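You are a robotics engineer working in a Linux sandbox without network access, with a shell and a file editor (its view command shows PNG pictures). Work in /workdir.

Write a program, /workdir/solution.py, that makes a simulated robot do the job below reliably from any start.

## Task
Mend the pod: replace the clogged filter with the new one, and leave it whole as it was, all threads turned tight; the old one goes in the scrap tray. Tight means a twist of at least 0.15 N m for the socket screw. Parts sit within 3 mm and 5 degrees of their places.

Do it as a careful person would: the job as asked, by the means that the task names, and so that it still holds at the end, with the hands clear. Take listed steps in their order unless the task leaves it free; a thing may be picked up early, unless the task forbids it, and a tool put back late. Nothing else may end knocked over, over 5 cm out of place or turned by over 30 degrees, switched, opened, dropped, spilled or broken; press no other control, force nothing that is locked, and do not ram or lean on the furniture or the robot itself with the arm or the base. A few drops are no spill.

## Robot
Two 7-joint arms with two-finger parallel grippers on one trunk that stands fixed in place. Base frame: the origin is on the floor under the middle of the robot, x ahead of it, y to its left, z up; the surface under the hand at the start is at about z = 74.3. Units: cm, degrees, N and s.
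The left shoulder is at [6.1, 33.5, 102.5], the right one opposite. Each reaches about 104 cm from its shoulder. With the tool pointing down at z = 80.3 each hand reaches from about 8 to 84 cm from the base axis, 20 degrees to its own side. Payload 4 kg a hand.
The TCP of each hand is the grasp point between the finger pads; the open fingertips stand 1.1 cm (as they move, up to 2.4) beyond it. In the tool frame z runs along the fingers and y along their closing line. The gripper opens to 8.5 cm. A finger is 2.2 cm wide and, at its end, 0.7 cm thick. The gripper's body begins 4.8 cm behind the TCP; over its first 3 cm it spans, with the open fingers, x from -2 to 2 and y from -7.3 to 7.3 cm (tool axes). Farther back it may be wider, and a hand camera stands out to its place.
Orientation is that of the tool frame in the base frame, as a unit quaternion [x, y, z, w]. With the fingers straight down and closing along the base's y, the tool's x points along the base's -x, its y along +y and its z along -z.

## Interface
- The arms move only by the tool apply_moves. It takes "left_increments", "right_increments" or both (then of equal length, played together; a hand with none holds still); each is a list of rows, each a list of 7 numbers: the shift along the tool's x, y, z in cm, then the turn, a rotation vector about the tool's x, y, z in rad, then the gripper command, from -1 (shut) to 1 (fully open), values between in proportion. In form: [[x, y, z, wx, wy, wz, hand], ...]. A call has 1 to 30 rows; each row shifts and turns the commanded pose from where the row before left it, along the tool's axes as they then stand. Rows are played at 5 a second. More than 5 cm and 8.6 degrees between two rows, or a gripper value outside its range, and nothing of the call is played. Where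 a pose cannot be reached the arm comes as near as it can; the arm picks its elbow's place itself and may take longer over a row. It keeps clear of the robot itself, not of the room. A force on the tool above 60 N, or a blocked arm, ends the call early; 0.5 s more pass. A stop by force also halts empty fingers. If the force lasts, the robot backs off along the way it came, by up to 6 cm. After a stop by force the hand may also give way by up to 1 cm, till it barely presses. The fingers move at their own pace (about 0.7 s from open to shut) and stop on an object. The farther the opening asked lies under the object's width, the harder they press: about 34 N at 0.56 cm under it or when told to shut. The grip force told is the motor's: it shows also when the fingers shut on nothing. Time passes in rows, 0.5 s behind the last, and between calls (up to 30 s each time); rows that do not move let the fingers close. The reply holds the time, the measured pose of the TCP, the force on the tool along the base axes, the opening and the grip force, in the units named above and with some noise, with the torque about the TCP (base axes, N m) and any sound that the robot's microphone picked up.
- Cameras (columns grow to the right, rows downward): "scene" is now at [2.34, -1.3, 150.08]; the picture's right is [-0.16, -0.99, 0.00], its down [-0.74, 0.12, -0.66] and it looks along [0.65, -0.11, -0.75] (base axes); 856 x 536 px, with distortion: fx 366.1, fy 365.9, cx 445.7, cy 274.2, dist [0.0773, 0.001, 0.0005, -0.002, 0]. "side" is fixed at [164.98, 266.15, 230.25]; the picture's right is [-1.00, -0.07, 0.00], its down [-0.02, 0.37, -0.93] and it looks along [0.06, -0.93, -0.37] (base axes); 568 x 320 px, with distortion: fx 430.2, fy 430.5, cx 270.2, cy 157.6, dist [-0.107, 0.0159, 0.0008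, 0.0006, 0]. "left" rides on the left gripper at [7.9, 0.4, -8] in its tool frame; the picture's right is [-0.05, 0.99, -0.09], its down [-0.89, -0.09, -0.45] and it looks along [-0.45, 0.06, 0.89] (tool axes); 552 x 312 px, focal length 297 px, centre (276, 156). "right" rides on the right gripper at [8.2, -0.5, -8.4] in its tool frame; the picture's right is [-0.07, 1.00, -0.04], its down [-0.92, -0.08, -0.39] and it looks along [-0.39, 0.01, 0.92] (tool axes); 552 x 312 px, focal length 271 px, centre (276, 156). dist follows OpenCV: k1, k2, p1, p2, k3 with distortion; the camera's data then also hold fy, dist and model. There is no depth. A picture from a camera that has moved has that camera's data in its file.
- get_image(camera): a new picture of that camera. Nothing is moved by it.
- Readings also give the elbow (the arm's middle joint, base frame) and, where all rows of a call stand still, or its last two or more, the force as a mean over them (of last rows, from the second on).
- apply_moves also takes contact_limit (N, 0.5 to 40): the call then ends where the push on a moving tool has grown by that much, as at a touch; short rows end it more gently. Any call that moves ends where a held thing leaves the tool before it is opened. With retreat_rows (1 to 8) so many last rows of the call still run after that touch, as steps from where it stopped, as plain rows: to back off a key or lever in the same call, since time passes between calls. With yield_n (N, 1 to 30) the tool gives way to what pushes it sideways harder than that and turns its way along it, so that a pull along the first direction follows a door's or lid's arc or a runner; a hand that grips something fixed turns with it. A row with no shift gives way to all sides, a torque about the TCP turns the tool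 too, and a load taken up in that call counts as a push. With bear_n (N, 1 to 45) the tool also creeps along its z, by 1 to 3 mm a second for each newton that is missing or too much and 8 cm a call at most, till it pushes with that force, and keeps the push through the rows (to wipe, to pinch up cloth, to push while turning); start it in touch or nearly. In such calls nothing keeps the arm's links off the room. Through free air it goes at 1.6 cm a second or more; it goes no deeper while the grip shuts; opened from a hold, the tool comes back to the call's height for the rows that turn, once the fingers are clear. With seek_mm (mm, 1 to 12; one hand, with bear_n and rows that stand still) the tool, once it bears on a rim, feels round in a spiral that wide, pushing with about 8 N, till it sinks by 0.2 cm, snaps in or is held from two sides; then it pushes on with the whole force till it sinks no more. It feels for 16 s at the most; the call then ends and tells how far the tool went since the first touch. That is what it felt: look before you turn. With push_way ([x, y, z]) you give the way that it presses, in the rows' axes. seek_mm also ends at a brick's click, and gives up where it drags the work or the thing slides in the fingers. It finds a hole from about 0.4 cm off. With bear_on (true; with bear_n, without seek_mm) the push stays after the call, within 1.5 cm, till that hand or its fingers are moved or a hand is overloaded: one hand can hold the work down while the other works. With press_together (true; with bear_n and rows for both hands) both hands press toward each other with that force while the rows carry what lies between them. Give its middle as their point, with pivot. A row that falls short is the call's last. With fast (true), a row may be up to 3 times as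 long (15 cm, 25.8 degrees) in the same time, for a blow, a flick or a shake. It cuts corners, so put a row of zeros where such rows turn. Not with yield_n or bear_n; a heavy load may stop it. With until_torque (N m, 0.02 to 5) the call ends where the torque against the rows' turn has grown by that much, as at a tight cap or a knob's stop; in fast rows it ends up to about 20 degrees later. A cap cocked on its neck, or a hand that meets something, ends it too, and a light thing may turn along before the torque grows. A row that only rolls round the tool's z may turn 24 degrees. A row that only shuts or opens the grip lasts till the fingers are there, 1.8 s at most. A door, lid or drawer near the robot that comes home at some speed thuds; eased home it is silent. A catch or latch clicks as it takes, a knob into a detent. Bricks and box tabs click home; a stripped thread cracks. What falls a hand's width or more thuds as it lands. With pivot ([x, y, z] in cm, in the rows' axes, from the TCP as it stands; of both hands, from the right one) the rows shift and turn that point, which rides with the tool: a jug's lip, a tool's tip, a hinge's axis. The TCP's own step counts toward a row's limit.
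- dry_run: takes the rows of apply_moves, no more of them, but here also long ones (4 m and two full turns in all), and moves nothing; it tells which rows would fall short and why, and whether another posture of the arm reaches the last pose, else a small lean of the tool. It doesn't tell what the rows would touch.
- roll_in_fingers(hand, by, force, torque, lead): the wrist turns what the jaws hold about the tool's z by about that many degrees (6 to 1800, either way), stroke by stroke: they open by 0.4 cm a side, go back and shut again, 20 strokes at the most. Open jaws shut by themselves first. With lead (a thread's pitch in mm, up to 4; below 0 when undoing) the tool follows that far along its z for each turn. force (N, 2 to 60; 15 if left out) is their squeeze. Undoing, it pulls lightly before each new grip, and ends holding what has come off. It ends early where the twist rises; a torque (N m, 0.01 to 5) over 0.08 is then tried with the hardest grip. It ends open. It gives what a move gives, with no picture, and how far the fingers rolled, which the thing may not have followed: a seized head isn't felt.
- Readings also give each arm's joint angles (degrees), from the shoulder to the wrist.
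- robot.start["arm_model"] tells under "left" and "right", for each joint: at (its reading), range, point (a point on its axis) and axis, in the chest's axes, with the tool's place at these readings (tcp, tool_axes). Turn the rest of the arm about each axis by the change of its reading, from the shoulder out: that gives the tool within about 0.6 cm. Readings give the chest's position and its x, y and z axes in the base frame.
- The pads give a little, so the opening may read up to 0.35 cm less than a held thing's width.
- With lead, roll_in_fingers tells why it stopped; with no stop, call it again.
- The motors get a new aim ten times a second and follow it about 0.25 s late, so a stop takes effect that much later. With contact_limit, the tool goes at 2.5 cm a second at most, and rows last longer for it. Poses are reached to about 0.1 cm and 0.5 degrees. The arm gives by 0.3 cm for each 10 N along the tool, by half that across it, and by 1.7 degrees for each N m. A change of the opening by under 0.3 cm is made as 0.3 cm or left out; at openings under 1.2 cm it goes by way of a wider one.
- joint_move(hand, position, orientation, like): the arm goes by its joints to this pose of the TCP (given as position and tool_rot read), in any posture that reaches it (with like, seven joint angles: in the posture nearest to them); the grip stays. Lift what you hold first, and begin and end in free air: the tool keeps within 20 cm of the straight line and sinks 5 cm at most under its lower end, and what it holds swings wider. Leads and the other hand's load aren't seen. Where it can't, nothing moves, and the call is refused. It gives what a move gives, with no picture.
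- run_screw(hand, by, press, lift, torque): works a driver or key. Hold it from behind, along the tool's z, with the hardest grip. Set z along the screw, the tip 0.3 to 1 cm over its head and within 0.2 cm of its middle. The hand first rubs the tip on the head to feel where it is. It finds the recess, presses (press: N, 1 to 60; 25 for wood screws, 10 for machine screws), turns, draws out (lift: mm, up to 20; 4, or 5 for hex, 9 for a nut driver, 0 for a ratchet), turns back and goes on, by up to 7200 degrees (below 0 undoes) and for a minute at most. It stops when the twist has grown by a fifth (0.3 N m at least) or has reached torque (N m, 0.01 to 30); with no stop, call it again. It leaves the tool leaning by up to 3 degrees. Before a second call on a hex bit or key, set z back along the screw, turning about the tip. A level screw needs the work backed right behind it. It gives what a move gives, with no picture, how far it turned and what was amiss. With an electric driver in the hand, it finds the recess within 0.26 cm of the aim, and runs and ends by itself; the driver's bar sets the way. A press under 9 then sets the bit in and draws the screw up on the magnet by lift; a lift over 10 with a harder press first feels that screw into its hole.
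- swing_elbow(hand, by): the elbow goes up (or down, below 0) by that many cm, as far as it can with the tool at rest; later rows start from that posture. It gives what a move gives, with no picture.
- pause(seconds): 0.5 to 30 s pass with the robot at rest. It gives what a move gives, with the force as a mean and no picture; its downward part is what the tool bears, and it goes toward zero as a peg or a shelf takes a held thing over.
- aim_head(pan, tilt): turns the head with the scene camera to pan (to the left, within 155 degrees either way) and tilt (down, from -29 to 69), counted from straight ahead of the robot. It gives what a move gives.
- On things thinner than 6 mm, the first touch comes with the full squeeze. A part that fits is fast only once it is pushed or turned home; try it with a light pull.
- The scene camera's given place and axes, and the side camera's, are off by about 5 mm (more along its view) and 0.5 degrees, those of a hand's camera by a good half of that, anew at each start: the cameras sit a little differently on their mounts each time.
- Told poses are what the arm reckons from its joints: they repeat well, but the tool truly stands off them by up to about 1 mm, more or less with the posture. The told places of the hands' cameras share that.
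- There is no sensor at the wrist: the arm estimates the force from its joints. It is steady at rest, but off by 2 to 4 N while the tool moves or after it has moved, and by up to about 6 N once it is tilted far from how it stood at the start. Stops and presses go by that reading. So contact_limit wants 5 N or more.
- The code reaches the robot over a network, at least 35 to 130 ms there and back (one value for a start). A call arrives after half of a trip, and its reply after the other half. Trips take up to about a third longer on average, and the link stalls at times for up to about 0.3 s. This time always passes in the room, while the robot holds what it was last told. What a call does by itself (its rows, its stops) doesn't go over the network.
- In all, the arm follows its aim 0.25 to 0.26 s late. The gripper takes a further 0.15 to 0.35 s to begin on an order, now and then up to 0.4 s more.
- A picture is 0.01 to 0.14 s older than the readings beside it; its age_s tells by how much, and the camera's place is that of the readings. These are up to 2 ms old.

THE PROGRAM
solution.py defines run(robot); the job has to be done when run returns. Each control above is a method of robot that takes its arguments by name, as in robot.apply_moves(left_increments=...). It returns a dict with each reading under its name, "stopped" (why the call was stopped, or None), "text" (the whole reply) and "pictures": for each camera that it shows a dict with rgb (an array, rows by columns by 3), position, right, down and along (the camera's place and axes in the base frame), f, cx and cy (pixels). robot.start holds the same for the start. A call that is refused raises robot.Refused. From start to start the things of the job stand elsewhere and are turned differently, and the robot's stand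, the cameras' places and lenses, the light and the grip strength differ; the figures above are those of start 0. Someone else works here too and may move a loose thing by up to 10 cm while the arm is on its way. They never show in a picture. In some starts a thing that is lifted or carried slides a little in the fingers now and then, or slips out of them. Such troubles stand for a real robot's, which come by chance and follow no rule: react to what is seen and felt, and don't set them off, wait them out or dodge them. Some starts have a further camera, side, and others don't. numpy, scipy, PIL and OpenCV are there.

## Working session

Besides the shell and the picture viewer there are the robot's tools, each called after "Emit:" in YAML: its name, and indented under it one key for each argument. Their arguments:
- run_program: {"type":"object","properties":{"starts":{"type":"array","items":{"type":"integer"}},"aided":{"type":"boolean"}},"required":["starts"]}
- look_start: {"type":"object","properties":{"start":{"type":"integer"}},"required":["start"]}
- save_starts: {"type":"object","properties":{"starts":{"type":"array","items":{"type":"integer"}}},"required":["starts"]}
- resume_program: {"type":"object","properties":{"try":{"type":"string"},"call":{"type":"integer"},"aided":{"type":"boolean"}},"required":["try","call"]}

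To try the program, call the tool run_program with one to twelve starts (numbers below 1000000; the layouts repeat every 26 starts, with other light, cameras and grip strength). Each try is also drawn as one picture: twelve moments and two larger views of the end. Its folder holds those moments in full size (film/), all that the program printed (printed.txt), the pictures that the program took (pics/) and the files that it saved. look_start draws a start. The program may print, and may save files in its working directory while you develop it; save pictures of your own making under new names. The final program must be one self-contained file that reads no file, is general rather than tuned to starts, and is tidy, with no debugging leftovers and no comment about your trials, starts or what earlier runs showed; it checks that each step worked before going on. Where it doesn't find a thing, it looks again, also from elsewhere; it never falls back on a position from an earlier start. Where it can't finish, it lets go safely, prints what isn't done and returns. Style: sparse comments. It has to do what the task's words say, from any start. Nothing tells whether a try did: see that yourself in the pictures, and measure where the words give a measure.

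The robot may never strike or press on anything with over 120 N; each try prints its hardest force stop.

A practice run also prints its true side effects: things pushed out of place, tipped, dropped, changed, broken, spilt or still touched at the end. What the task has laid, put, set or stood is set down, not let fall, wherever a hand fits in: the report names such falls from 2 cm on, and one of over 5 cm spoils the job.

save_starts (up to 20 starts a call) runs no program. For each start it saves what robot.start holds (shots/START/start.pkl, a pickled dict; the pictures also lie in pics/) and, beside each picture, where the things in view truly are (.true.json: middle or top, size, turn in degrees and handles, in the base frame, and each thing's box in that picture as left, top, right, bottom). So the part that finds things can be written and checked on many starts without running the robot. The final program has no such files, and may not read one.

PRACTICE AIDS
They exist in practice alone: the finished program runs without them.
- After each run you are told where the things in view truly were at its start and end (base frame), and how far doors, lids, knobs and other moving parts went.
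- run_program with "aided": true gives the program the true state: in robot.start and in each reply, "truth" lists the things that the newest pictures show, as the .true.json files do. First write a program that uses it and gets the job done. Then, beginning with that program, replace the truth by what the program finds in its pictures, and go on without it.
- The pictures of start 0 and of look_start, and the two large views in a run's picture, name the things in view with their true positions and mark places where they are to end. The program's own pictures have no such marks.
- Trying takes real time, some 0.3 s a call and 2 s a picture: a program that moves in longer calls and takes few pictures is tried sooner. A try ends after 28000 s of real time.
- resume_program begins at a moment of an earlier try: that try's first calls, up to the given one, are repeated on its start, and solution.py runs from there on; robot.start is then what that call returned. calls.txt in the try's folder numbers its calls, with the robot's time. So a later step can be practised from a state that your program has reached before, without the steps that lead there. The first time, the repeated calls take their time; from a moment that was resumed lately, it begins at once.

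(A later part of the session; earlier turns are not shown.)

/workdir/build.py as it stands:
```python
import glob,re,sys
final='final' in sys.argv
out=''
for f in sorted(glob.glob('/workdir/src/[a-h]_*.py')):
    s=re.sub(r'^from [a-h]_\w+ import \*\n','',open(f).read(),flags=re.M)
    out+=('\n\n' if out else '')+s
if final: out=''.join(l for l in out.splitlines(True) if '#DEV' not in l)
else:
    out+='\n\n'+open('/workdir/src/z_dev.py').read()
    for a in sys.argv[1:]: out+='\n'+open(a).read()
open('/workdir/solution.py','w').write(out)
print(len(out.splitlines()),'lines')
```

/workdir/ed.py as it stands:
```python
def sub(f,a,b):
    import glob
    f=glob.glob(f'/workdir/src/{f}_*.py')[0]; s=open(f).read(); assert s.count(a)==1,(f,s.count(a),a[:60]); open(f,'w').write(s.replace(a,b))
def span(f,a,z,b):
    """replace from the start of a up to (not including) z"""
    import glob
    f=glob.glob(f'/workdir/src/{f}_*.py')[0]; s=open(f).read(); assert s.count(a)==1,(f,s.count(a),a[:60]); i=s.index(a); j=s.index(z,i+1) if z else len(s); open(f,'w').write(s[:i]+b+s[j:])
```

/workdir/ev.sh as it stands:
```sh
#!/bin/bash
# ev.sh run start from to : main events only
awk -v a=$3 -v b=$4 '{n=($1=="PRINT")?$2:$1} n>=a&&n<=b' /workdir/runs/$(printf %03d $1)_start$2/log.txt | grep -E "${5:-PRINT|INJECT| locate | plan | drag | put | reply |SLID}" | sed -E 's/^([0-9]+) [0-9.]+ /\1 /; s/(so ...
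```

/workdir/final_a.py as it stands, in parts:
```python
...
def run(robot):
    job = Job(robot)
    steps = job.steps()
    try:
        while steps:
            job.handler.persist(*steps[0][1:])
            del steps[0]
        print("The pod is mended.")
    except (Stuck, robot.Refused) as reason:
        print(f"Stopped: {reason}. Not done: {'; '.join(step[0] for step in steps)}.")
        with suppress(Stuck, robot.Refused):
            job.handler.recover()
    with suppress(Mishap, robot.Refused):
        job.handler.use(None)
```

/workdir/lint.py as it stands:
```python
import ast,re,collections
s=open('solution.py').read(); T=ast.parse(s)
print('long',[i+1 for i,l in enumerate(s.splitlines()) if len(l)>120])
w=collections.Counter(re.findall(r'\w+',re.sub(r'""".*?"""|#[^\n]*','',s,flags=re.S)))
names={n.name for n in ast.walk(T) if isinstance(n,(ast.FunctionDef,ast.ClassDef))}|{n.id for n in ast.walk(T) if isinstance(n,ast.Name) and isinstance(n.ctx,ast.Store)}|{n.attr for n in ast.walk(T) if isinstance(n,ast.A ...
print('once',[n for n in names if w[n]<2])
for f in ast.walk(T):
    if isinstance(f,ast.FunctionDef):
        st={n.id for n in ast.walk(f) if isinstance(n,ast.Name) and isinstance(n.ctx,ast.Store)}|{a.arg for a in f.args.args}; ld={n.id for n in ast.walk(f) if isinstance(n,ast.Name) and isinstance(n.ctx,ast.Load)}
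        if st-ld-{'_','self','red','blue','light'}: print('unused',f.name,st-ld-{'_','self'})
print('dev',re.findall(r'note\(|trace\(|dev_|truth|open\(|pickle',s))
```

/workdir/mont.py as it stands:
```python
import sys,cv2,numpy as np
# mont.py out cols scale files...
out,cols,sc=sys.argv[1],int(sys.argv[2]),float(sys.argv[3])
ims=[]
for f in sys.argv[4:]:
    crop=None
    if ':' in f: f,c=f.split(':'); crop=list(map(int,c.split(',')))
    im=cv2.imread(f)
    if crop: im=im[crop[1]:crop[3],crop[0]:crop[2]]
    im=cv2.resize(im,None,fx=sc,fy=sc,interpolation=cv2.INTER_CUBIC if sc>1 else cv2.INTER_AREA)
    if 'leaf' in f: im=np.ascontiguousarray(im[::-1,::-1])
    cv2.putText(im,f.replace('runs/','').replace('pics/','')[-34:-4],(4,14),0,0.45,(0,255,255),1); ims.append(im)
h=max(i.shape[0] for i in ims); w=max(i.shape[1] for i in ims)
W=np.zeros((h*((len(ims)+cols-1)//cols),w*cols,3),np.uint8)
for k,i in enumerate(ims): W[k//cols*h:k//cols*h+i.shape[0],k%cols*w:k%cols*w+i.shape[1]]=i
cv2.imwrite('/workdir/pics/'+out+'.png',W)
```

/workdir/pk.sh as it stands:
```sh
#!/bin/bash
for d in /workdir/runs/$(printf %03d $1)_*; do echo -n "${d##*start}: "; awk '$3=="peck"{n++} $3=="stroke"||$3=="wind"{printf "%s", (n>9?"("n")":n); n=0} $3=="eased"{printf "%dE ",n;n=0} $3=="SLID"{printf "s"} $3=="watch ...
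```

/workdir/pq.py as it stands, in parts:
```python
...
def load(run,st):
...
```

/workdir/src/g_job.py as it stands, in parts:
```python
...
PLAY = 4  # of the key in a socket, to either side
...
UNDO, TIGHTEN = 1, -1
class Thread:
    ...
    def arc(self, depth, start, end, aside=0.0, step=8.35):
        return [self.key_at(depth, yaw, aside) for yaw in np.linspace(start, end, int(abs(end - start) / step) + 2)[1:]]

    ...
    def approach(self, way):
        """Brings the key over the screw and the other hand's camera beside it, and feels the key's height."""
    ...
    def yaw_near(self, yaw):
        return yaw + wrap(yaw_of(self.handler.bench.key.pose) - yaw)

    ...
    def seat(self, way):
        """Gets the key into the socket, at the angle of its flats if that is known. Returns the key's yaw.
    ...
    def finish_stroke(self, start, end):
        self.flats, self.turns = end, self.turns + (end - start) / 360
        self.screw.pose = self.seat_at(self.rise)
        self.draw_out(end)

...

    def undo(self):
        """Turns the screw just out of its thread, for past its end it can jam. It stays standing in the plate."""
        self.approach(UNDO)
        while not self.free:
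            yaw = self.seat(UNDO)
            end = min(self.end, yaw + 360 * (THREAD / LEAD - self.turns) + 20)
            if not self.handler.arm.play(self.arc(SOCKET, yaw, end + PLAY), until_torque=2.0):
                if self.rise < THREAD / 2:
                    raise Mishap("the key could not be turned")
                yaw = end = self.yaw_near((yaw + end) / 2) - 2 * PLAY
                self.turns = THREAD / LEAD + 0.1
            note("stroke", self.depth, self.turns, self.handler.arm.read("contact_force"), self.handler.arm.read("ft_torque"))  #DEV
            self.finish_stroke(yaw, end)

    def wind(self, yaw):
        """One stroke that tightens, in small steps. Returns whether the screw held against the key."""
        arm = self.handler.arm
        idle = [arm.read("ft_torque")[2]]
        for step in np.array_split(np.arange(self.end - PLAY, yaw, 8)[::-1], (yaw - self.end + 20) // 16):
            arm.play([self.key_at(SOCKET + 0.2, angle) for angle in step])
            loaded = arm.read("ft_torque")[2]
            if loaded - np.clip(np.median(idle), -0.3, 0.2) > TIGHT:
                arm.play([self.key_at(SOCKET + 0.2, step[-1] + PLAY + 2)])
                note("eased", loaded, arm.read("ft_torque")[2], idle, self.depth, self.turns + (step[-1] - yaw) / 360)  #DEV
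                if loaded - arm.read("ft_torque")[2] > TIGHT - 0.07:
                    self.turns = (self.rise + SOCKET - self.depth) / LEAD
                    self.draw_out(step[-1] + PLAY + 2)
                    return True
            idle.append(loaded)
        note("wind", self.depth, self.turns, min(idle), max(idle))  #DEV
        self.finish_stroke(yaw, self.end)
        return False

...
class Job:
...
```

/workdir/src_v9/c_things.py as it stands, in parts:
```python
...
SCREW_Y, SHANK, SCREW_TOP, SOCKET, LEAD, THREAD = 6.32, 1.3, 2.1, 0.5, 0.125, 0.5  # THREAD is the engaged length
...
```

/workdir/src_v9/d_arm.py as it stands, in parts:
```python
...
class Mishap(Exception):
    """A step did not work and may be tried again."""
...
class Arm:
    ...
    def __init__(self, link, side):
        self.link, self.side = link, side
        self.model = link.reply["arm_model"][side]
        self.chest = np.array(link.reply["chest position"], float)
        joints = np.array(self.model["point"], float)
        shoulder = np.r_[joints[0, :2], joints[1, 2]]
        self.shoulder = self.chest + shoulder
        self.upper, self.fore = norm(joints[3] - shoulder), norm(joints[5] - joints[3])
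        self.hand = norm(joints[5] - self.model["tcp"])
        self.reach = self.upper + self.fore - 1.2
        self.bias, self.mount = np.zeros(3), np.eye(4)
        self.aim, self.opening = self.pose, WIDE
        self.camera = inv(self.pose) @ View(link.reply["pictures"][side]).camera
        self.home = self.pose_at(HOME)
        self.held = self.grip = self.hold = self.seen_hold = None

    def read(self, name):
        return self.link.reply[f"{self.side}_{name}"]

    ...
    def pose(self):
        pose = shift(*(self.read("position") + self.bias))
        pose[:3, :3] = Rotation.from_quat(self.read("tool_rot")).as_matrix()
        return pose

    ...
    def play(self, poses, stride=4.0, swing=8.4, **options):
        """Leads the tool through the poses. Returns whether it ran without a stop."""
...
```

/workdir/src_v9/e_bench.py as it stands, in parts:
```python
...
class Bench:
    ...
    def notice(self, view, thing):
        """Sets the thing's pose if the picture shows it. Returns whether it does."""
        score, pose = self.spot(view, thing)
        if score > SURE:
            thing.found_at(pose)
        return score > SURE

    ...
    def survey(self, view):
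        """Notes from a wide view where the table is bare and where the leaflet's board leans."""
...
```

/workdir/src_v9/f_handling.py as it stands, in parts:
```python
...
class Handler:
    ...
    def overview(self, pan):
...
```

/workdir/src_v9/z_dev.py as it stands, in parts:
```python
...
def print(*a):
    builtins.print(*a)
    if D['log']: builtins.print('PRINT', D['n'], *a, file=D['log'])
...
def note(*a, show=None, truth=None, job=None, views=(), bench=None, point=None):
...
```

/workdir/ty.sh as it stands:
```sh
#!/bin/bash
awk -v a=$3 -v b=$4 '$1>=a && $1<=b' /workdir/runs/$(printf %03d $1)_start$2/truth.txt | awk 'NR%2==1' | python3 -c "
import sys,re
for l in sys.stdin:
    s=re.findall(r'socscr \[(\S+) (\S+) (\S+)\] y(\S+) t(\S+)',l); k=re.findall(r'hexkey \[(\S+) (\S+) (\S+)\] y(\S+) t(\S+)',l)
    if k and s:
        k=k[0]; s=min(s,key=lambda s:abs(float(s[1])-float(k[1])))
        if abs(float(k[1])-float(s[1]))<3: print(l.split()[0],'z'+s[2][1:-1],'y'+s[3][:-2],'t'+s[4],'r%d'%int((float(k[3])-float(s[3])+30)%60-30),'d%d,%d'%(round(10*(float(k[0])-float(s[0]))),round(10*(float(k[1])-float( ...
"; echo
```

Emit:
run_program:
  starts: [157,159,161,165]
  aided: true

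```text
start 157: the program ran to its end; ended at 1095 s after 780 calls; force stops 0; side effects: none; picture: runs/048_start157/film.png
truly, at the start (base frame, cm): new filter middle [59.8, 8.7, 75.5], turned -35.0 degrees; touch valve middle [67.3, 20.3, 82.5], turned -82.0 degrees; suction plate middle [67.3, 20.3, 81.9], turned -82.0 degrees; socket screw middle [66.4, 26.5, 80.8], turned -82.0 degrees; socket screw middle [68.2, 14.0, 80.8], turned -82.0 degrees; scrap tray top [65.8, -14.7, 74.4], turned -69.0 degrees; tee handle hex key middle [62.6, 50.4, 80.3], turned -82.0 degrees; scrap tray middle [65.8, -14.7, 75.6], turned -69.0 degrees
truly, at the end (base frame, cm): suction plate middle [67.3, 20.2, 81.9], turned -82.0 degrees; socket screw middle [66.4, 26.5, 80.8], turned 168.0 degrees; socket screw middle [68.2, 14.0, 80.8], turned -54.0 degrees; clogged filter middle [65.7, -14.6, 75.9], turned -69.0 degrees; scrap tray top [65.8, -14.6, 74.4], turned -69.0 degrees; tee handle hex key middle [62.6, 50.4, 80.3], turned -82.0 degrees
The pod is mended.
t 1094.6 calls 780 cpu 41

start 159: the program ran to its end; ended at 1174 s after 792 calls; force stops 0; side effects: none; picture: runs/048_start159/film.png
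truly, at the start (base frame, cm): new filter middle [69.1, -10.5, 75.7], turned -29.0 degrees; suction plate middle [66.4, 15.2, 82.1], turned -82.0 degrees; socket screw middle [65.6, 21.4, 81.0], turned -82.0 degrees; socket screw middle [67.2, 8.9, 81.0], turned -82.0 degrees; scrap tray top [56.5, -6.4, 74.6], turned -88.0 degrees; tee handle hex key middle [61.9, 45.3, 80.5], turned -82.0 degrees; scrap tray middle [56.5, -6.4, 75.7], turned -88.0 degrees
truly, at the end (base frame, cm): suction plate middle [66.4, 15.1, 82.1], turned -83.0 degrees; socket screw middle [65.6, 21.4, 81.0], turned 142.0 degrees; socket screw middle [67.2, 8.9, 81.0], turned -65.0 degrees; clogged filter middle [56.6, -6.5, 76.1], turned -57.0 degrees; scrap tray top [56.5, -6.4, 74.6], turned -88.0 degrees; tee handle hex key middle [61.8, 45.3, 80.5], turned -83.0 degrees
Trying again: the new filter is not where it should be.
The pod is mended.
t 1174.3 calls 792 cpu 46

start 161: the program ran to its end; ended at 1478 s after 1060 calls; force stops 0; side effects: none; picture: runs/048_start161/film.png
truly, at the start (base frame, cm): new filter middle [71.4, 29.8, 75.8], turned -138.0 degrees; suction plate middle [70.9, 13.7, 82.1], turned -80.0 degrees; socket screw middle [69.7, 19.9, 81.0], turned -80.0 degrees; socket screw middle [72.0, 7.5, 81.0], turned -80.0 degrees; scrap tray top [73.8, -19.4, 74.7], turned -95.0 degrees; tee handle hex key middle [65.0, 43.6, 80.6], turned -80.0 degrees
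truly, at the end (base frame, cm): new filter middle [70.9, 13.7, 80.4], turned 167.0 degrees; suction plate middle [70.8, 13.7, 82.1], turned -80.0 degrees; socket screw middle [69.7, 19.9, 81.0], turned 152.0 degrees; socket screw middle [72.0, 7.5, 81.0], turned -61.0 degrees; clogged filter middle [73.9, -19.4, 76.2], turned -125.0 degrees; scrap tray top [73.8, -19.4, 74.7], turned -95.0 degrees; tee handle hex key middle [65.0, 43.5, 80.6], turned -80.0 degrees
Trying again: the key has shifted in the fingers.
Trying again: the key has shifted in the fingers.
Trying again: the key has shifted in the fingers.
The pod is mended.
t 1477.5 calls 1060 cpu 60

start 165: the program ran to its end; ended at 1605 s after 1223 calls; force stops 0; side effects: none; picture: runs/048_start165/film.png
truly, at the start (base frame, cm): new filter middle [75.4, 12.7, 75.4], turned 131.0 degrees; suction plate middle [68.4, -3.3, 81.7], turned -95.0 degrees; socket screw middle [68.9, 3.0, 80.6], turned -95.0 degrees; socket screw middle [67.9, -9.6, 80.6], turned -95.0 degrees; scrap tray top [68.3, -26.5, 74.3], turned -69.0 degrees; scrap tray middle [68.3, -26.5, 75.3], turned -69.0 degrees; tee handle hex key middle [70.4, 27.2, 80.2], turned -95.0 degrees
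truly, at the end (base frame, cm): new filter middle [68.4, -3.2, 80.0], turned 101.0 degrees; suction plate middle [68.4, -3.2, 81.7], turned -94.0 degrees; socket screw middle [68.9, 3.0, 80.6], turned 138.0 degrees; socket screw middle [67.9, -9.6, 80.6], turned 50.0 degrees; clogged filter middle [68.4, -26.4, 75.8], turned -171.0 degrees; scrap tray top [68.3, -26.5, 74.3], turned -69.0 degrees
Trying again: the left arm was stopped on its way.
The pod is mended.
t 1604.9 calls 1223 cpu 65
```

```bash
cd /workdir && ./pk.sh 48; for s in 157 159 161 165; do echo == $s; W=170 ./ev.sh 48 $s 0 3000 "PRINT|reply|eased"; done
```

```text
157:  K36: w11111111 w11111111 w S19: S20: P22: V17: F17: F18: V17: P21: S20: S19: K36: w1111111E  w1111111E  w[!777] [!780] 
159:  K45: w11111111 w11111111 w S21: S26: P27: V21: F20:[!320]  F23: V21: P24: S22: S25: K45: w1111111E  w1111111E  w[!791] [!792] 
161:  K81: w1111111111 w1[!149]  wr K81: w111111111[!268]  w K81: w111111 w S41: S33: P38: V34: F35: F35: V31: P41: S34: S37: K81: w11111111[!773]  w K81: w1E  w2111111111111E  w[!1057] [!1060] 
165:  K91: w111111111111111 w4111111111111111111111111112[!404]  wrrrr K92: w S54: S51: P52: V45: F52: F44: V44: P53: S41: S54: K91: w1111111111111E  w11111111111111111111111111E  wrr[!1220] [!1223] 
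== 157
594 eased 1.01 .13 [.18 .44 .68] .49 -.12
751 eased .67 .05 [.03 .14 .17 .11 .33] .50 -.04
PRINT 777 The pod is mended.
PRINT 780 t 1094 calls 780 cpu 41
== 159
PRINT 320 new filter is not where it should be.
606 eased .79 .10 [-.09 .03 .02 .39] .46 .00
764 eased .53 -.05 [-.06 -.02 .02 .35 .28] .39 -.04
PRINT 791 The pod is mended.
PRINT 792 t 1174 calls 792 cpu 46
== 161
PRINT 149 key has shifted in the fingers.
PRINT 268 key has shifted in the fingers.
PRINT 773 key has shifted in the fingers.
834 eased .75 -.03 [.10 .00 .08 .45 .59] .46 -.06
1031 eased .68 .04 [.15] .50 .03
PRINT 1057 The pod is mended.
PRINT 1060 t 1477 calls 1060 cpu 60
== 165
401 reply undo [stopped in row 4 (left hand): the torque grew by the amount asked; the commanded pose is now the measured one]
PRINT 404 left arm was stopped on its way.
893 eased .68 -.11 [.03 .09 .30] .51 .04
1189 eased .46 -.13 [-.28 .10] .54 -.09
PRINT 1220 The pod is mended.
PRINT 1223 t 1604 calls 1223 cpu 65
```

```bash
cd /workdir && awk '$1>=399 && $1<=408' runs/048_start165/trace.txt | cut -c1-150; ./ty.sh 48 165 340 410; awk '$1>=402 && $1<=470' runs/048_start165/truth.txt | sed -E 's/\| (newfil|sucpla|scrtra|clofil|touval|podlea)[^|]*//g' | cut -c1-170 | awk 'NR%3==1'; W=170 ./ev.sh 48 165 400 480 "gauge|SLID|rim|put|follow" | head -24
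```

```text
399 592.3 seat undo l [67.75 -9.47 93.01] d [-0.01 -0.06 0.49] [-0.20 0.10 0.10] F [1.0, -1.1, 3.0] 0.02 w 2.2 91.9 [10, 71, -80, 42, 60, 75, 24] 
400 598.1 rub seat l [67.71 -9.45 92.66] d [-0.05 -0.04 0.14] [-0.08 -0.23 -0.31] F [0.5, -0.7, 2.1] -0.03 w 2.2 92.0 [9, 72, -82, 43, 62, 75, 24] 
401 599.5 undo drive l [67.68 -9.62 92.63] d [-0.08 -0.09 0.06] [0.46 0.73 -48.43] F [0.3, 0.5, 2.1] -0.11 w 2.24 91.8 [10, 67, -72, 49, 60, 68, 4] ['
402 601.1 draw_out finish_stroke l [67.74 -9.49 94.75] d [-0.03 -0.01 0.00] [0.09 -0.36 2.24] F [1.5, 1.2, -2.3] -0.23 w 2.24 92.0 [10, 67, -76, 46, 5
403 607.6 move travel r [36.50 -50.41 111.70] d [0.07 -0.00 -0.10] [0.06 0.21 -0.13] F [-1.0, 1.4, -0.5] -0.11 w 8.5 0.0 [-32, 5, -2, 88, 0, 87, 0] 
404 613.8 move travel l [68.95 27.11 91.34] d [-1.31 0.04 -0.00] [0.05 -0.34 2.18] F [2.0, 1.2, -0.9] -0.03 w 2.2 92.0 [-26, 50, -60, 87, 65, 52, -49]
405 615.4 creep recover l [69.07 27.11 93.46] d [-1.19 0.04 0.12] [0.05 -0.34 2.18] F [1.8, 1.7, -1.9] -0.12 w 2.2 91.7 [-26, 49, -62, 85, 63, 54, -47
406 617.3 move travel l [69.64 27.07 91.38] d [-0.63 0.03 0.04] [0.00 -0.02 0.76] F [0.6, 0.8, -1.2] -0.05 w 2.2 91.6 [-13, 48, -49, 80, 64, 61, -78] 
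407 623.4 move travel r [71.03 11.91 92.58] d [-0.10 0.07 -0.06] [-0.25 -0.12 0.12] F [0.2, 0.8, 0.9] -0.42 w 8.5 0.0 [13, 64, -19, 43, -34, 59, -59] 
340 z1.1 y16 t0 r-1 d0,1 t1|347 z1.1 y75 t0 r0 d0,0 t1|354 z1.1 y135 t0 r0 d0,1 t0|361 z1.1 y-166 t0 r1 d0,2 t1|368 z1.1 y-104 t0 r-1 d0,1 t1|375 z1.1 y-49 t0 r4 d0,2 t1|382 z1.1 y17 t0 r-2 d0,1 t1|389 z1.1 y96 t0 r-21 d0,1 t0|396 z1.1 y82 t0 r-7 d0,3 t1|
408 623.4 | socscr [69.00 3.00 81.10] y172.0 t0 | socscr [67.90 -9.60 81.10] y83.0 t0 | hexkey [69.90 27.30 86.10] y-64.0 t1 
443 660.0 | socscr [69.00 3.00 81.10] y172.0 t0 | socscr [67.90 -9.60 81.10] y83.0 t0 | hexkey [70.40 27.20 80.20] y-65.0 t0
453 677.2 | socscr [69.00 3.00 81.10] y172.0 t0 | socscr [67.90 -9.60 81.10] y83.0 t0 | hexkey [70.40 27.10 86.20] y-95.0 t0 
409 gauge [.73 .84] [.16 -.04 -.02 -.61] ERR [-.12 -.15 -.19] tilt .6/1 #64
413 rim 4.44 [.00 .00 .00]
416 rim 4.46 [-.06 .05 .00]
420 rim 4.45 [.08 .10 .00]
423 rim 4.46 [-.15 -.03 .00]
436 put key [-.03 -.10 .06]
441 follow key .82 [.00 -.00 .00 .01 .23 .14] ERR [-.07 -.11 -.27] tilt .2/0 #65
443 follow key .85 [.00 -.00 .00 .03 -.40 .02] ERR [-.10 -.12 -.27] tilt .2/0 #66
446 follow key .85 [.00 -.00 -.00 .05 -.18 .13] ERR [-.12 -.14 -.27] tilt .4/0 #67
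454 gauge [.77 .78] [-.06 .02 .01 .42] ERR [-.15 .01 -.26] tilt .5/0 #68
467 put key [-.03 -.03 .02]
472 follow key .87 [.00 -.00 .00 .63 -.21 -.44] ERR [-.11 -.08 -.27] tilt .7/0 #69
474 follow screw .84 [.05 .03 .00 .00 .00 -.00] ERR [-.13 -.06 -.22] tilt .0/0 #70
477 follow screw .70 [-.06 -.03 .00 .00 .00 -.00] ERR [-.15 .00 -.22] tilt .0/0 #71
```

```bash
cd /workdir && python3 - <<'E'
from ed import *
span('g','    def undo(self):','    def wind(self, yaw):','''    def undo(self):
        """Turns the screw just out of its thread, for past its end it can jam. It stays standing in the plate."""
        self.approach(UNDO)
        arm = self.handler.arm
        while not self.free:
            yaw = self.seat(UNDO)
            end = min(self.end, yaw + 360 * (THREAD / LEAD - self.turns) + 20)
            if arm.play(self.arc(SOCKET, yaw, end + PLAY), until_torque=2.0):
                note("stroke", self.depth, self.turns, arm.read("contact_force"), arm.read("ft_torque"))  #DEV
                self.finish_stroke(yaw, end)
            elif self.rise > THREAD / 2:
                yaw, self.turns = self.yaw_near((yaw + end) / 2) - 2 * PLAY, THREAD / LEAD + 0.1
                self.finish_stroke(yaw, yaw)
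                arm.aim = arm.pose
            else:
                raise Mishap("the key could not be turned")

''')
E
cat > inject_r.py <<'E'
_ds = dev_start
def dev_start(robot):
    r = _ds(robot)
    builtins.print(sorted(k for k in r.start if not k.startswith(('left_', 'right_'))), list(r.start.get('pictures') or []))
    s = dict(r.start)
    s['pictures'] = {c: r.get_image(camera=c)['pictures'][c] for c in ('left', 'right')}
    s.setdefault('arm_model', ARM_MODEL)
    r.start = s
    return r
def _things(self):
    h, b = self.handler, self.bench
    view = h.overview(0.7 * b.pod.pose[1, 3])
    for thing in (b.key, b.rack, b.tray): b.notice(view, thing)
    b.survey(view)
def _state(self):
    for t in self.threads: t.turns = THREAD / LEAD; t.screw.pose = t.mouth
def _steps(self):
    return [("pod", self.find_pod), ("things", _things, self), ("key", self.find_berths), ("state", _state, self),
            ("put in the second screw", self.put_in_screw, self.threads[1]), ("tighten", self.tighten_screws)]
Job.steps = _steps
E
python3 - <<'E'
import pickle,glob,json,numpy as np
m=pickle.load(open(sorted(glob.glob('/workdir/shots/*/start.pkl'))[0],'rb'))['arm_model']
open('/workdir/inject_r.py','a').write('ARM_MODEL = '+repr(json.loads(json.dumps(m,default=lambda a:np.asarray(a).tolist())))+'\n')
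E
python3 build.py inject_r.py
```

```text
2081 lines
```

Emit:
resume_program:
  try: "045_start5216"
  call: 587
  aided: true

```text
start 5216: the program ran to its end; ended at 1503 s after 391 calls; force stops 0; side effects: none; picture: runs/049_start5216/film.png
truly, at the start (base frame, cm): new filter middle [51.4, -8.5, 75.1], turned -159.0 degrees; suction plate middle [68.2, 9.4, 81.5], turned -95.0 degrees; socket screw middle [68.8, 15.6, 80.4], turned -95.0 degrees; socket screw middle [67.7, 3.1, 80.4], turned -95.0 degrees; scrap tray top [55.8, -22.2, 74.0], turned -121.0 degrees; scrap tray middle [55.8, -22.2, 75.1], turned -121.0 degrees; tee handle hex key middle [70.4, 39.8, 79.9], turned -95.0 degrees
truly, at the end (base frame, cm): new filter middle [68.2, 9.3, 79.7], turned -163.0 degrees; suction plate middle [68.2, 9.3, 81.5], turned -96.0 degrees; socket screw middle [68.8, 15.6, 80.4], turned 85.0 degrees; socket screw middle [67.7, 3.1, 80.4], turned -105.0 degrees; clogged filter middle [55.9, -22.1, 75.5], turned -121.0 degrees; scrap tray top [55.8, -22.2, 74.0], turned -121.0 degrees
['arm_model', 'chest axes', 'chest position', 'head pan, tilt', 'pictures', "right joints allow a turn about the tool's z of", 'stopped', 't', 'text', 'truth'] []
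The pod is mended.
t 1503.3 calls 391 cpu 13
```

```bash
cd /workdir && W=150 ./ev.sh 49 5216 0 400 "STEP|PRINT|reply|eased|put|taken|peck|felt"
```

```text
2 STEP pod
17 STEP things
20 STEP key
27 STEP state
27 STEP put in the second screw
35 taken 1.30 19 ERR [-.05 .15 -.13] tilt .0/0
36 reply creep [stopped in row 5 (left hand): the force on the tool changed by as much as was asked; the commanded pose now lies on the row's line, as
39 reply creep [stopped in row 5 (left hand): the force on the tool changed by as much as was asked; the commanded pose now lies on the row's line, as
42 reply creep [stopped in row 5 (left hand): the force on the tool changed by as much as was asked; the commanded pose now lies on the row's line, as
50 STEP tighten
58 taken 2.20 36 ERR [-.07 .14 -.08] tilt .2/0
70 felt .12 [.20 -.30 -2.60]
79 peck True .10 .11 [.00 .00] [.00 .00 .12]
86 peck True .17 .53 [-.04 .04] [.00 .00 .12]
104 peck False .47 .47 [.00 .00] [.02 .04 .12]
126 peck False .52 .52 [.00 .00] [-.02 .04 .12]
148 peck False .53 .53 [.00 .00] [-.02 .05 .12]
170 peck False .55 .55 [.00 .00] [-.01 .05 .12]
192 peck False .53 .53 [.00 .00] [-.02 .05 .12]
208 eased .56 .02 [.01 -.05 .02 .00 .07 -.04 -.03 -.01 -.07 .16 .01 -.02 -.09 -.01 .13] .58 .18
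221 felt .18 [-.10 -1.90 -2.40]
230 peck True .25 .25 [.00 .00] [.00 .00 .18]
237 peck True .07 .20 [-.04 .04] [.00 .00 .18]
244 peck True .26 .41 [.01 -.08] [.00 .00 .18]
262 peck False .59 .59 [.00 .00] [-.01 .01 .18]
284 peck False .52 .52 [.00 .00] [.00 .00 .18]
306 peck False .53 .53 [.00 .00] [.02 -.00 .18]
328 peck False .55 .55 [.00 .00] [.02 -.01 .18]
350 peck False .60 .60 [.00 .00] [.04 .01 .18]
366 eased .52 -.04 [.07 -.04 .01 -.04 -.10 .01 .00 -.12 -.04 -.07 .02 .00 -.06 -.02 .26] .69 .18
385 put key [-.03 -.07 .07]
PRINT 390 The pod is mended.
PRINT 391 t 1503 calls 391 cpu 13
```

```bash
cd /workdir && python3 - <<'E'
from ed import *
sub('g','    except (Stuck, robot.Refused) as reason:','    except Exception as reason:  # whatever ends the job, the hands have to let go safely')
E
python3 build.py final && python3 lint.py && cp solution.py final_b.py && diff final_a.py final_b.py | grep -c '^[<>]' && python3 -c "import solution" && tail -22 solution.py
```

```text
1972 lines
long []
once ['run']
dev []
60
                ("fit the new filter", self.fit_in, bench.new, FILTER_SEAT),
                ("fit the touch valve", self.fit_in, bench.valve, VALVE_SEAT),
                ("fit the suction plate", self.close_pod),
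                ("put in the first screw", self.put_in_screw, self.threads[0]),
                ("put in the second screw", self.put_in_screw, self.threads[1]),
                ("tighten the screws and put the key back", self.tighten_screws)]


def run(robot):
    job = Job(robot)
    steps = job.steps()
    try:
        while steps:
            job.handler.persist(*steps[0][1:])
            del steps[0]
        print("The pod is mended.")
    except Exception as reason:  # whatever ends the job, the hands have to let go safely
        print(f"Stopped: {reason}. Not done: {'; '.join(step[0] for step in steps)}.")
        with suppress(Stuck, robot.Refused):
            job.handler.recover()
    with suppress(Mishap, robot.Refused):
        job.handler.use(None)
```

Emit:
run_program:
  starts: [26000,26001,26002,26004,26005,26006,26007,26008,26009,26011,26012,26013]

```text
start 26000: the program ran to its end; ended at 1553 s after 1269 calls; force stops 0; side effects: none; picture: runs/050_start26000/film.png
truly, at the start (base frame, cm): new filter middle [67.8, -27.1, 75.8], turned -43.0 degrees; suction plate middle [69.9, -2.7, 82.1], turned -100.0 degrees; socket screw middle [71.0, 3.5, 81.0], turned -100.0 degrees; socket screw middle [68.8, -8.9, 81.0], turned -100.0 degrees; scrap tray top [58.6, -19.1, 74.7], turned 148.0 degrees; tee handle hex key middle [74.6, 27.4, 80.6], turned -100.0 degrees; scrap tray middle [58.6, -19.1, 75.7], turned 148.0 degrees
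truly, at the end (base frame, cm): suction plate middle [69.9, -2.7, 82.1], turned -100.0 degrees; socket screw middle [71.0, 3.5, 81.0], turned -64.0 degrees; socket screw middle [68.8, -8.9, 81.0], turned -54.0 degrees; clogged filter middle [58.6, -19.1, 76.2], turned -121.0 degrees; scrap tray top [58.6, -19.1, 74.7], turned 148.0 degrees
Trying again: the key has shifted in the fingers.
Trying again: the key has shifted in the fingers.
Trying again: the key has shifted in the fingers.
The pod is mended.

start 26001: the program ran to its end; ended at 1207 s after 851 calls; force stops 0; side effects: none; picture: runs/050_start26001/film.png
truly, at the start (base frame, cm): new filter middle [59.8, 8.7, 75.5], turned -35.0 degrees; suction plate middle [67.3, 20.3, 81.9], turned -82.0 degrees; socket screw middle [66.4, 26.5, 80.8], turned -82.0 degrees; socket screw middle [68.2, 14.0, 80.8], turned -82.0 degrees; scrap tray top [65.8, -14.7, 74.4], turned -69.0 degrees; tee handle hex key middle [62.6, 50.4, 80.3], turned -82.0 degrees; scrap tray middle [65.8, -14.7, 75.6], turned -69.0 degrees
truly, at the end (base frame, cm): suction plate middle [67.3, 20.3, 81.9], turned -82.0 degrees; socket screw middle [66.4, 26.5, 80.8], turned -177.0 degrees; socket screw middle [68.2, 14.0, 80.8], turned -82.0 degrees; clogged filter middle [65.7, -14.7, 75.9], turned -69.0 degrees; scrap tray top [65.8, -14.7, 74.4], turned -69.0 degrees; tee handle hex key middle [62.6, 50.5, 80.3], turned -82.0 degrees
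Trying again: the key has shifted in the fingers.
Trying again: the suction plate slipped out of the fingers.
The pod is mended.

start 26002: the program ran to its end; ended at 1128 s after 786 calls; force stops 0; side effects: none; picture: runs/050_start26002/film.png
truly, at the start (base frame, cm): new filter middle [79.1, -7.4, 76.2], turned 169.0 degrees; suction plate middle [68.0, 16.4, 82.5], turned -75.0 degrees; socket screw middle [66.4, 22.5, 81.4], turned -75.0 degrees; socket screw middle [69.6, 10.3, 81.4], turned -75.0 degrees; scrap tray top [68.5, -17.6, 75.1], turned -71.0 degrees; tee handle hex key middle [59.8, 45.7, 81.0], turned -75.0 degrees; scrap tray middle [68.5, -17.6, 76.2], turned -71.0 degrees
truly, at the end (base frame, cm): suction plate middle [68.0, 16.3, 82.5], turned -75.0 degrees; socket screw middle [66.4, 22.5, 81.4], turned -44.0 degrees; clogged filter middle [68.5, -17.6, 76.6], turned -101.0 degrees; scrap tray top [68.5, -17.6, 75.1], turned -71.0 degrees; tee handle hex key middle [59.8, 45.8, 81.0], turned -75.0 degrees
Trying again: the new filter is not where it should be.
The pod is mended.

start 26004: the program ran to its end; ended at 1605 s after 1143 calls; force stops 0; side effects: none; picture: runs/050_start26004/film.png
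truly, at the start (base frame, cm): new filter middle [53.7, 17.2, 75.6], turned 99.0 degrees; suction plate middle [67.8, 22.1, 81.9], turned -83.0 degrees; socket screw middle [67.0, 28.3, 80.8], turned -83.0 degrees; socket screw middle [68.6, 15.8, 80.8], turned -83.0 degrees; scrap tray top [83.6, -0.2, 74.5], turned -8.0 degrees; tee handle hex key middle [63.4, 52.3, 80.4], turned -83.0 degrees
truly, at the end (base frame, cm): new filter middle [67.8, 22.0, 80.2], turned 76.0 degrees; suction plate middle [67.8, 22.0, 81.9], turned -82.0 degrees; socket screw middle [67.0, 28.3, 80.8], turned -28.0 degrees; socket screw middle [68.6, 15.8, 80.8], turned -70.0 degrees; clogged filter middle [83.7, -0.2, 76.0], turned -128.0 degrees; scrap tray top [83.6, -0.2, 74.5], turned -8.0 degrees; tee handle hex key middle [63.4, 52.2, 80.4], turned -83.0 degrees
Trying again: the key does not go into the socket.
Trying again: the key has shifted in the fingers.
Trying again: the key has shifted in the fingers.
Trying again: the key has shifted in the fingers.
The pod is mended.

start 26005: the program ran to its end; ended at 1173 s after 877 calls; force stops 0; side effects: none; picture: runs/050_start26005/film.png
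truly, at the start (base frame, cm): new filter middle [71.4, 29.8, 75.8], turned -138.0 degrees; suction plate middle [70.9, 13.7, 82.1], turned -80.0 degrees; socket screw middle [69.7, 19.9, 81.0], turned -80.0 degrees; socket screw middle [72.0, 7.5, 81.0], turned -80.0 degrees; scrap tray top [73.8, -19.4, 74.7], turned -95.0 degrees; tee handle hex key middle [65.0, 43.6, 80.6], turned -80.0 degrees
truly, at the end (base frame, cm): new filter middle [71.0, 13.7, 80.4], turned 175.0 degrees; suction plate middle [70.9, 13.7, 82.1], turned -80.0 degrees; socket screw middle [69.7, 19.9, 81.0], turned -13.0 degrees; socket screw middle [72.0, 7.5, 81.0], turned -65.0 degrees; clogged filter middle [73.8, -19.4, 76.2], turned -125.0 degrees; scrap tray top [73.8, -19.4, 74.7], turned -95.0 degrees; tee handle hex key middle [65.1, 43.5, 80.6], turned -80.0 degrees
The pod is mended.

start 26006: the program ran to its end; ended at 1944 s after 794 calls; force stops 0; side effects: none; picture: runs/050_start26006/film.png
truly, at the start (base frame, cm): new filter middle [56.8, -0.8, 74.6], turned -176.0 degrees; touch valve middle [68.1, 23.9, 81.6], turned -87.0 degrees; suction plate middle [68.1, 23.9, 81.0], turned -87.0 degrees; socket screw middle [67.8, 30.2, 79.9], turned -87.0 degrees; socket screw middle [68.5, 17.6, 79.9], turned -87.0 degrees; scrap tray top [73.4, 2.1, 73.5], turned -81.0 degrees; tee handle hex key middle [65.9, 54.4, 79.4], turned -87.0 degrees; scrap tray middle [73.4, 2.1, 74.6], turned -81.0 degrees
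truly, at the end (base frame, cm): new filter middle [56.8, -0.8, 74.6], turned -176.0 degrees; touch valve middle [68.1, 23.9, 81.6], turned -87.0 degrees; suction plate middle [50.0, 12.1, 74.8], turned -87.0 degrees; socket screw middle [66.2, 48.8, 78.3], turned -49.0 degrees; socket screw middle [66.5, 44.8, 78.3], turned 77.0 degrees; clogged filter middle [68.1, 23.9, 79.2], turned -87.0 degrees; scrap tray top [73.4, 2.1, 73.5], turned -81.0 degrees; tee handle hex key middle [65.9, 54.4, 79.4], turned -87.0 degrees
Trying again: the key has shifted in the fingers.
Trying again: the touch valve is not where it should be.
Trying again: the touch valve is not where it should be.
Trying again: the touch valve is not where it should be.
Trying again: the touch valve is not where it should be.
Trying again: the touch valve is not where it should be.
Trying again: the touch valve is not where it should be.
Stopped: the touch valve is nowhere to be seen. Not done: take off the touch valve; put the clogged filter in the scrap tray; fit the new filter; fit the touch valve; fit the suction plate; put in the first screw; put in the second screw; tighten the screws and put the key back.

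start 26007: the program ran to its end; ended at 1336 s after 917 calls; force stops 0; side effects: none; picture: runs/050_start26007/film.png
truly, at the start (base frame, cm): new filter middle [71.7, 27.9, 75.1], turned 160.0 degrees; touch valve middle [66.9, 15.1, 82.0], turned -80.0 degrees; suction plate middle [66.9, 15.1, 81.4], turned -80.0 degrees; socket screw middle [65.8, 21.3, 80.3], turned -80.0 degrees; socket screw middle [68.0, 8.9, 80.3], turned -80.0 degrees; scrap tray top [69.9, -20.4, 74.0], turned -106.0 degrees; tee handle hex key middle [61.1, 45.1, 79.9], turned -80.0 degrees; scrap tray middle [69.9, -20.4, 75.1], turned -106.0 degrees
truly, at the end (base frame, cm): new filter middle [66.9, 15.2, 79.7], turned 110.0 degrees; suction plate middle [66.9, 15.2, 81.4], turned -80.0 degrees; socket screw middle [65.8, 21.3, 80.3], turned -81.0 degrees; socket screw middle [68.0, 8.9, 80.3], turned -79.0 degrees; clogged filter middle [69.7, -20.5, 75.5], turned -108.0 degrees; scrap tray top [69.9, -20.4, 74.0], turned -106.0 degrees; tee handle hex key middle [61.1, 45.0, 79.9], turned -80.0 degrees
Trying again: the key has shifted in the fingers.
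Trying again: the key has shifted in the fingers.
Trying again: the key has shifted in the fingers.
The pod is mended.

start 26008: the program ran to its end; ended at 1150 s after 814 calls; force stops 0; side effects: none; picture: runs/050_start26008/film.png
truly, at the start (base frame, cm): new filter middle [53.4, 16.5, 76.0], turned 65.0 degrees; touch valve middle [66.6, 20.6, 83.0], turned -88.0 degrees; suction plate middle [66.6, 20.6, 82.4], turned -88.0 degrees; socket screw middle [66.4, 26.9, 81.3], turned -88.0 degrees; socket screw middle [66.9, 14.3, 81.3], turned -88.0 degrees; scrap tray top [65.4, -2.0, 75.0], turned 47.0 degrees; tee handle hex key middle [65.1, 51.1, 80.8], turned -88.0 degrees; scrap tray middle [65.4, -2.0, 76.1], turned 47.0 degrees
truly, at the end (base frame, cm): suction plate middle [66.6, 20.6, 82.4], turned -88.0 degrees; socket screw middle [66.4, 26.9, 81.3], turned -29.0 degrees; socket screw middle [66.9, 14.3, 81.3], turned 37.0 degrees; clogged filter middle [65.4, -2.0, 76.5], turned -74.0 degrees; scrap tray top [65.4, -2.0, 75.0], turned 47.0 degrees; tee handle hex key middle [65.2, 51.0, 80.8], turned -88.0 degrees
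Trying again: the touch valve is not where it should be.
The pod is mended.

start 26009: the program ran to its end; ended at 1363 s after 1113 calls; force stops 0; side effects: none; picture: runs/050_start26009/film.png
truly, at the start (base frame, cm): new filter middle [75.4, 12.7, 75.4], turned 131.0 degrees; suction plate middle [68.4, -3.3, 81.7], turned -95.0 degrees; socket screw middle [68.9, 3.0, 80.6], turned -95.0 degrees; socket screw middle [67.9, -9.6, 80.6], turned -95.0 degrees; scrap tray top [68.3, -26.5, 74.3], turned -69.0 degrees; scrap tray middle [68.3, -26.5, 75.3], turned -69.0 degrees; tee handle hex key middle [70.4, 27.2, 80.2], turned -95.0 degrees
truly, at the end (base frame, cm): suction plate middle [68.4, -3.3, 81.7], turned -95.0 degrees; socket screw middle [68.9, 3.0, 80.6], turned -64.0 degrees; socket screw middle [67.9, -9.6, 80.6], turned -54.0 degrees; clogged filter middle [68.4, -26.5, 75.8], turned -159.0 degrees; scrap tray top [68.3, -26.5, 74.3], turned -69.0 degrees
The pod is mended.

start 26011: the program ran to its end; ended at 1348 s after 929 calls; force stops 0; side effects: none; picture: runs/050_start26011/film.png
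truly, at the start (base frame, cm): new filter middle [76.3, 19.4, 75.8], turned -56.0 degrees; suction plate middle [70.0, 16.6, 82.2], turned -84.0 degrees; socket screw middle [69.4, 22.9, 81.1], turned -84.0 degrees; socket screw middle [70.6, 10.3, 81.1], turned -84.0 degrees; scrap tray top [67.3, -16.3, 74.7], turned -66.0 degrees; tee handle hex key middle [66.5, 46.9, 80.6], turned -84.0 degrees; scrap tray middle [67.3, -16.3, 75.8], turned -66.0 degrees
truly, at the end (base frame, cm): new filter middle [70.0, 16.5, 80.4], turned -110.0 degrees; suction plate middle [70.0, 16.6, 82.2], turned -84.0 degrees; socket screw middle [69.4, 22.9, 81.1], turned -32.0 degrees; socket screw middle [70.6, 10.3, 81.1], turned -66.0 degrees; clogged filter middle [67.3, -16.3, 76.2], turned -96.0 degrees; scrap tray top [67.3, -16.3, 74.7], turned -66.0 degrees; tee handle hex key middle [66.5, 46.9, 80.6], turned -84.0 degrees
Trying again: the key has shifted in the fingers.
The pod is mended.

start 26012: the program ran to its end; ended at 1090 s after 777 calls; force stops 0; side effects: none; picture: runs/050_start26012/film.png
truly, at the start (base frame, cm): new filter middle [61.0, -4.9, 76.4], turned 66.0 degrees; suction plate middle [67.4, 13.7, 82.7], turned -83.0 degrees; socket screw middle [66.5, 19.9, 81.6], turned -83.0 degrees; socket screw middle [68.2, 7.4, 81.6], turned -83.0 degrees; scrap tray top [67.4, -20.4, 75.3], turned -125.0 degrees; tee handle hex key middle [62.9, 43.9, 81.2], turned -83.0 degrees; scrap tray middle [67.4, -20.4, 76.5], turned -125.0 degrees
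truly, at the end (base frame, cm): new filter middle [67.5, 13.7, 81.0], turned 52.0 degrees; suction plate middle [67.4, 13.7, 82.7], turned -82.0 degrees; socket screw middle [66.5, 19.9, 81.6], turned -98.0 degrees; socket screw middle [68.2, 7.4, 81.6], turned -50.0 degrees; clogged filter middle [67.4, -20.4, 76.8], turned -95.0 degrees; scrap tray top [67.4, -20.4, 75.3], turned -125.0 degrees; tee handle hex key middle [62.9, 43.9, 81.2], turned -83.0 degrees
The pod is mended.

start 26013: the program ran to its end; ended at 1233 s after 974 calls; force stops 0; side effects: none; picture: runs/050_start26013/film.png
truly, at the start (base frame, cm): new filter middle [81.6, 16.9, 76.1], turned 172.0 degrees; suction plate middle [71.2, 26.4, 82.5], turned -76.0 degrees; socket screw middle [69.7, 32.6, 81.4], turned -76.0 degrees; socket screw middle [72.7, 20.3, 81.4], turned -76.0 degrees; scrap tray top [56.5, 10.4, 75.1], turned -139.0 degrees; scrap tray middle [56.5, 10.4, 76.2], turned -139.0 degrees
truly, at the end (base frame, cm): new filter middle [71.3, 26.4, 80.7], turned 150.0 degrees; suction plate middle [71.2, 26.4, 82.5], turned -76.0 degrees; socket screw middle [69.7, 32.6, 81.4], turned -28.0 degrees; socket screw middle [72.7, 20.3, 81.4], turned -66.0 degrees; clogged filter middle [56.6, 10.2, 76.6], turned -48.0 degrees; scrap tray top [56.5, 10.4, 75.1], turned -139.0 degrees; tee handle hex key middle [63.4, 55.8, 81.0], turned -76.0 degrees
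Trying again: the key has shifted in the fingers.
The pod is mended.
```

```bash
cd /workdir && P=runs/050_start26006/pics; ls $P/*.png | wc -l; ls $P/*.png | sed 's/.*\///; s/.png//' | sort -n | sed -n 60,100p | tr '\n' ' '; python3 mont.py m1 4 0.72 $(ls $P/*.png | sed 's/.*\///' | sort -n | sed -n 76,91p | sed "s#^#$P/#")
```

```text
305
221_right 222_left 228_right 229_left 236_right 237_left 245_right 246_left 253_right 254_left 260_right 261_left 271_right 272_left 292_left 295_left 298_left 301_left 304_left 314_left 317_left 320_left 323_left 326_left 336_left 338_left 342_left 345_left 348_left 350_left 358_left 360_left 363_left 366_left 368_left 370_left 373_left 375_left 377_left 380_left 383_scene 
```

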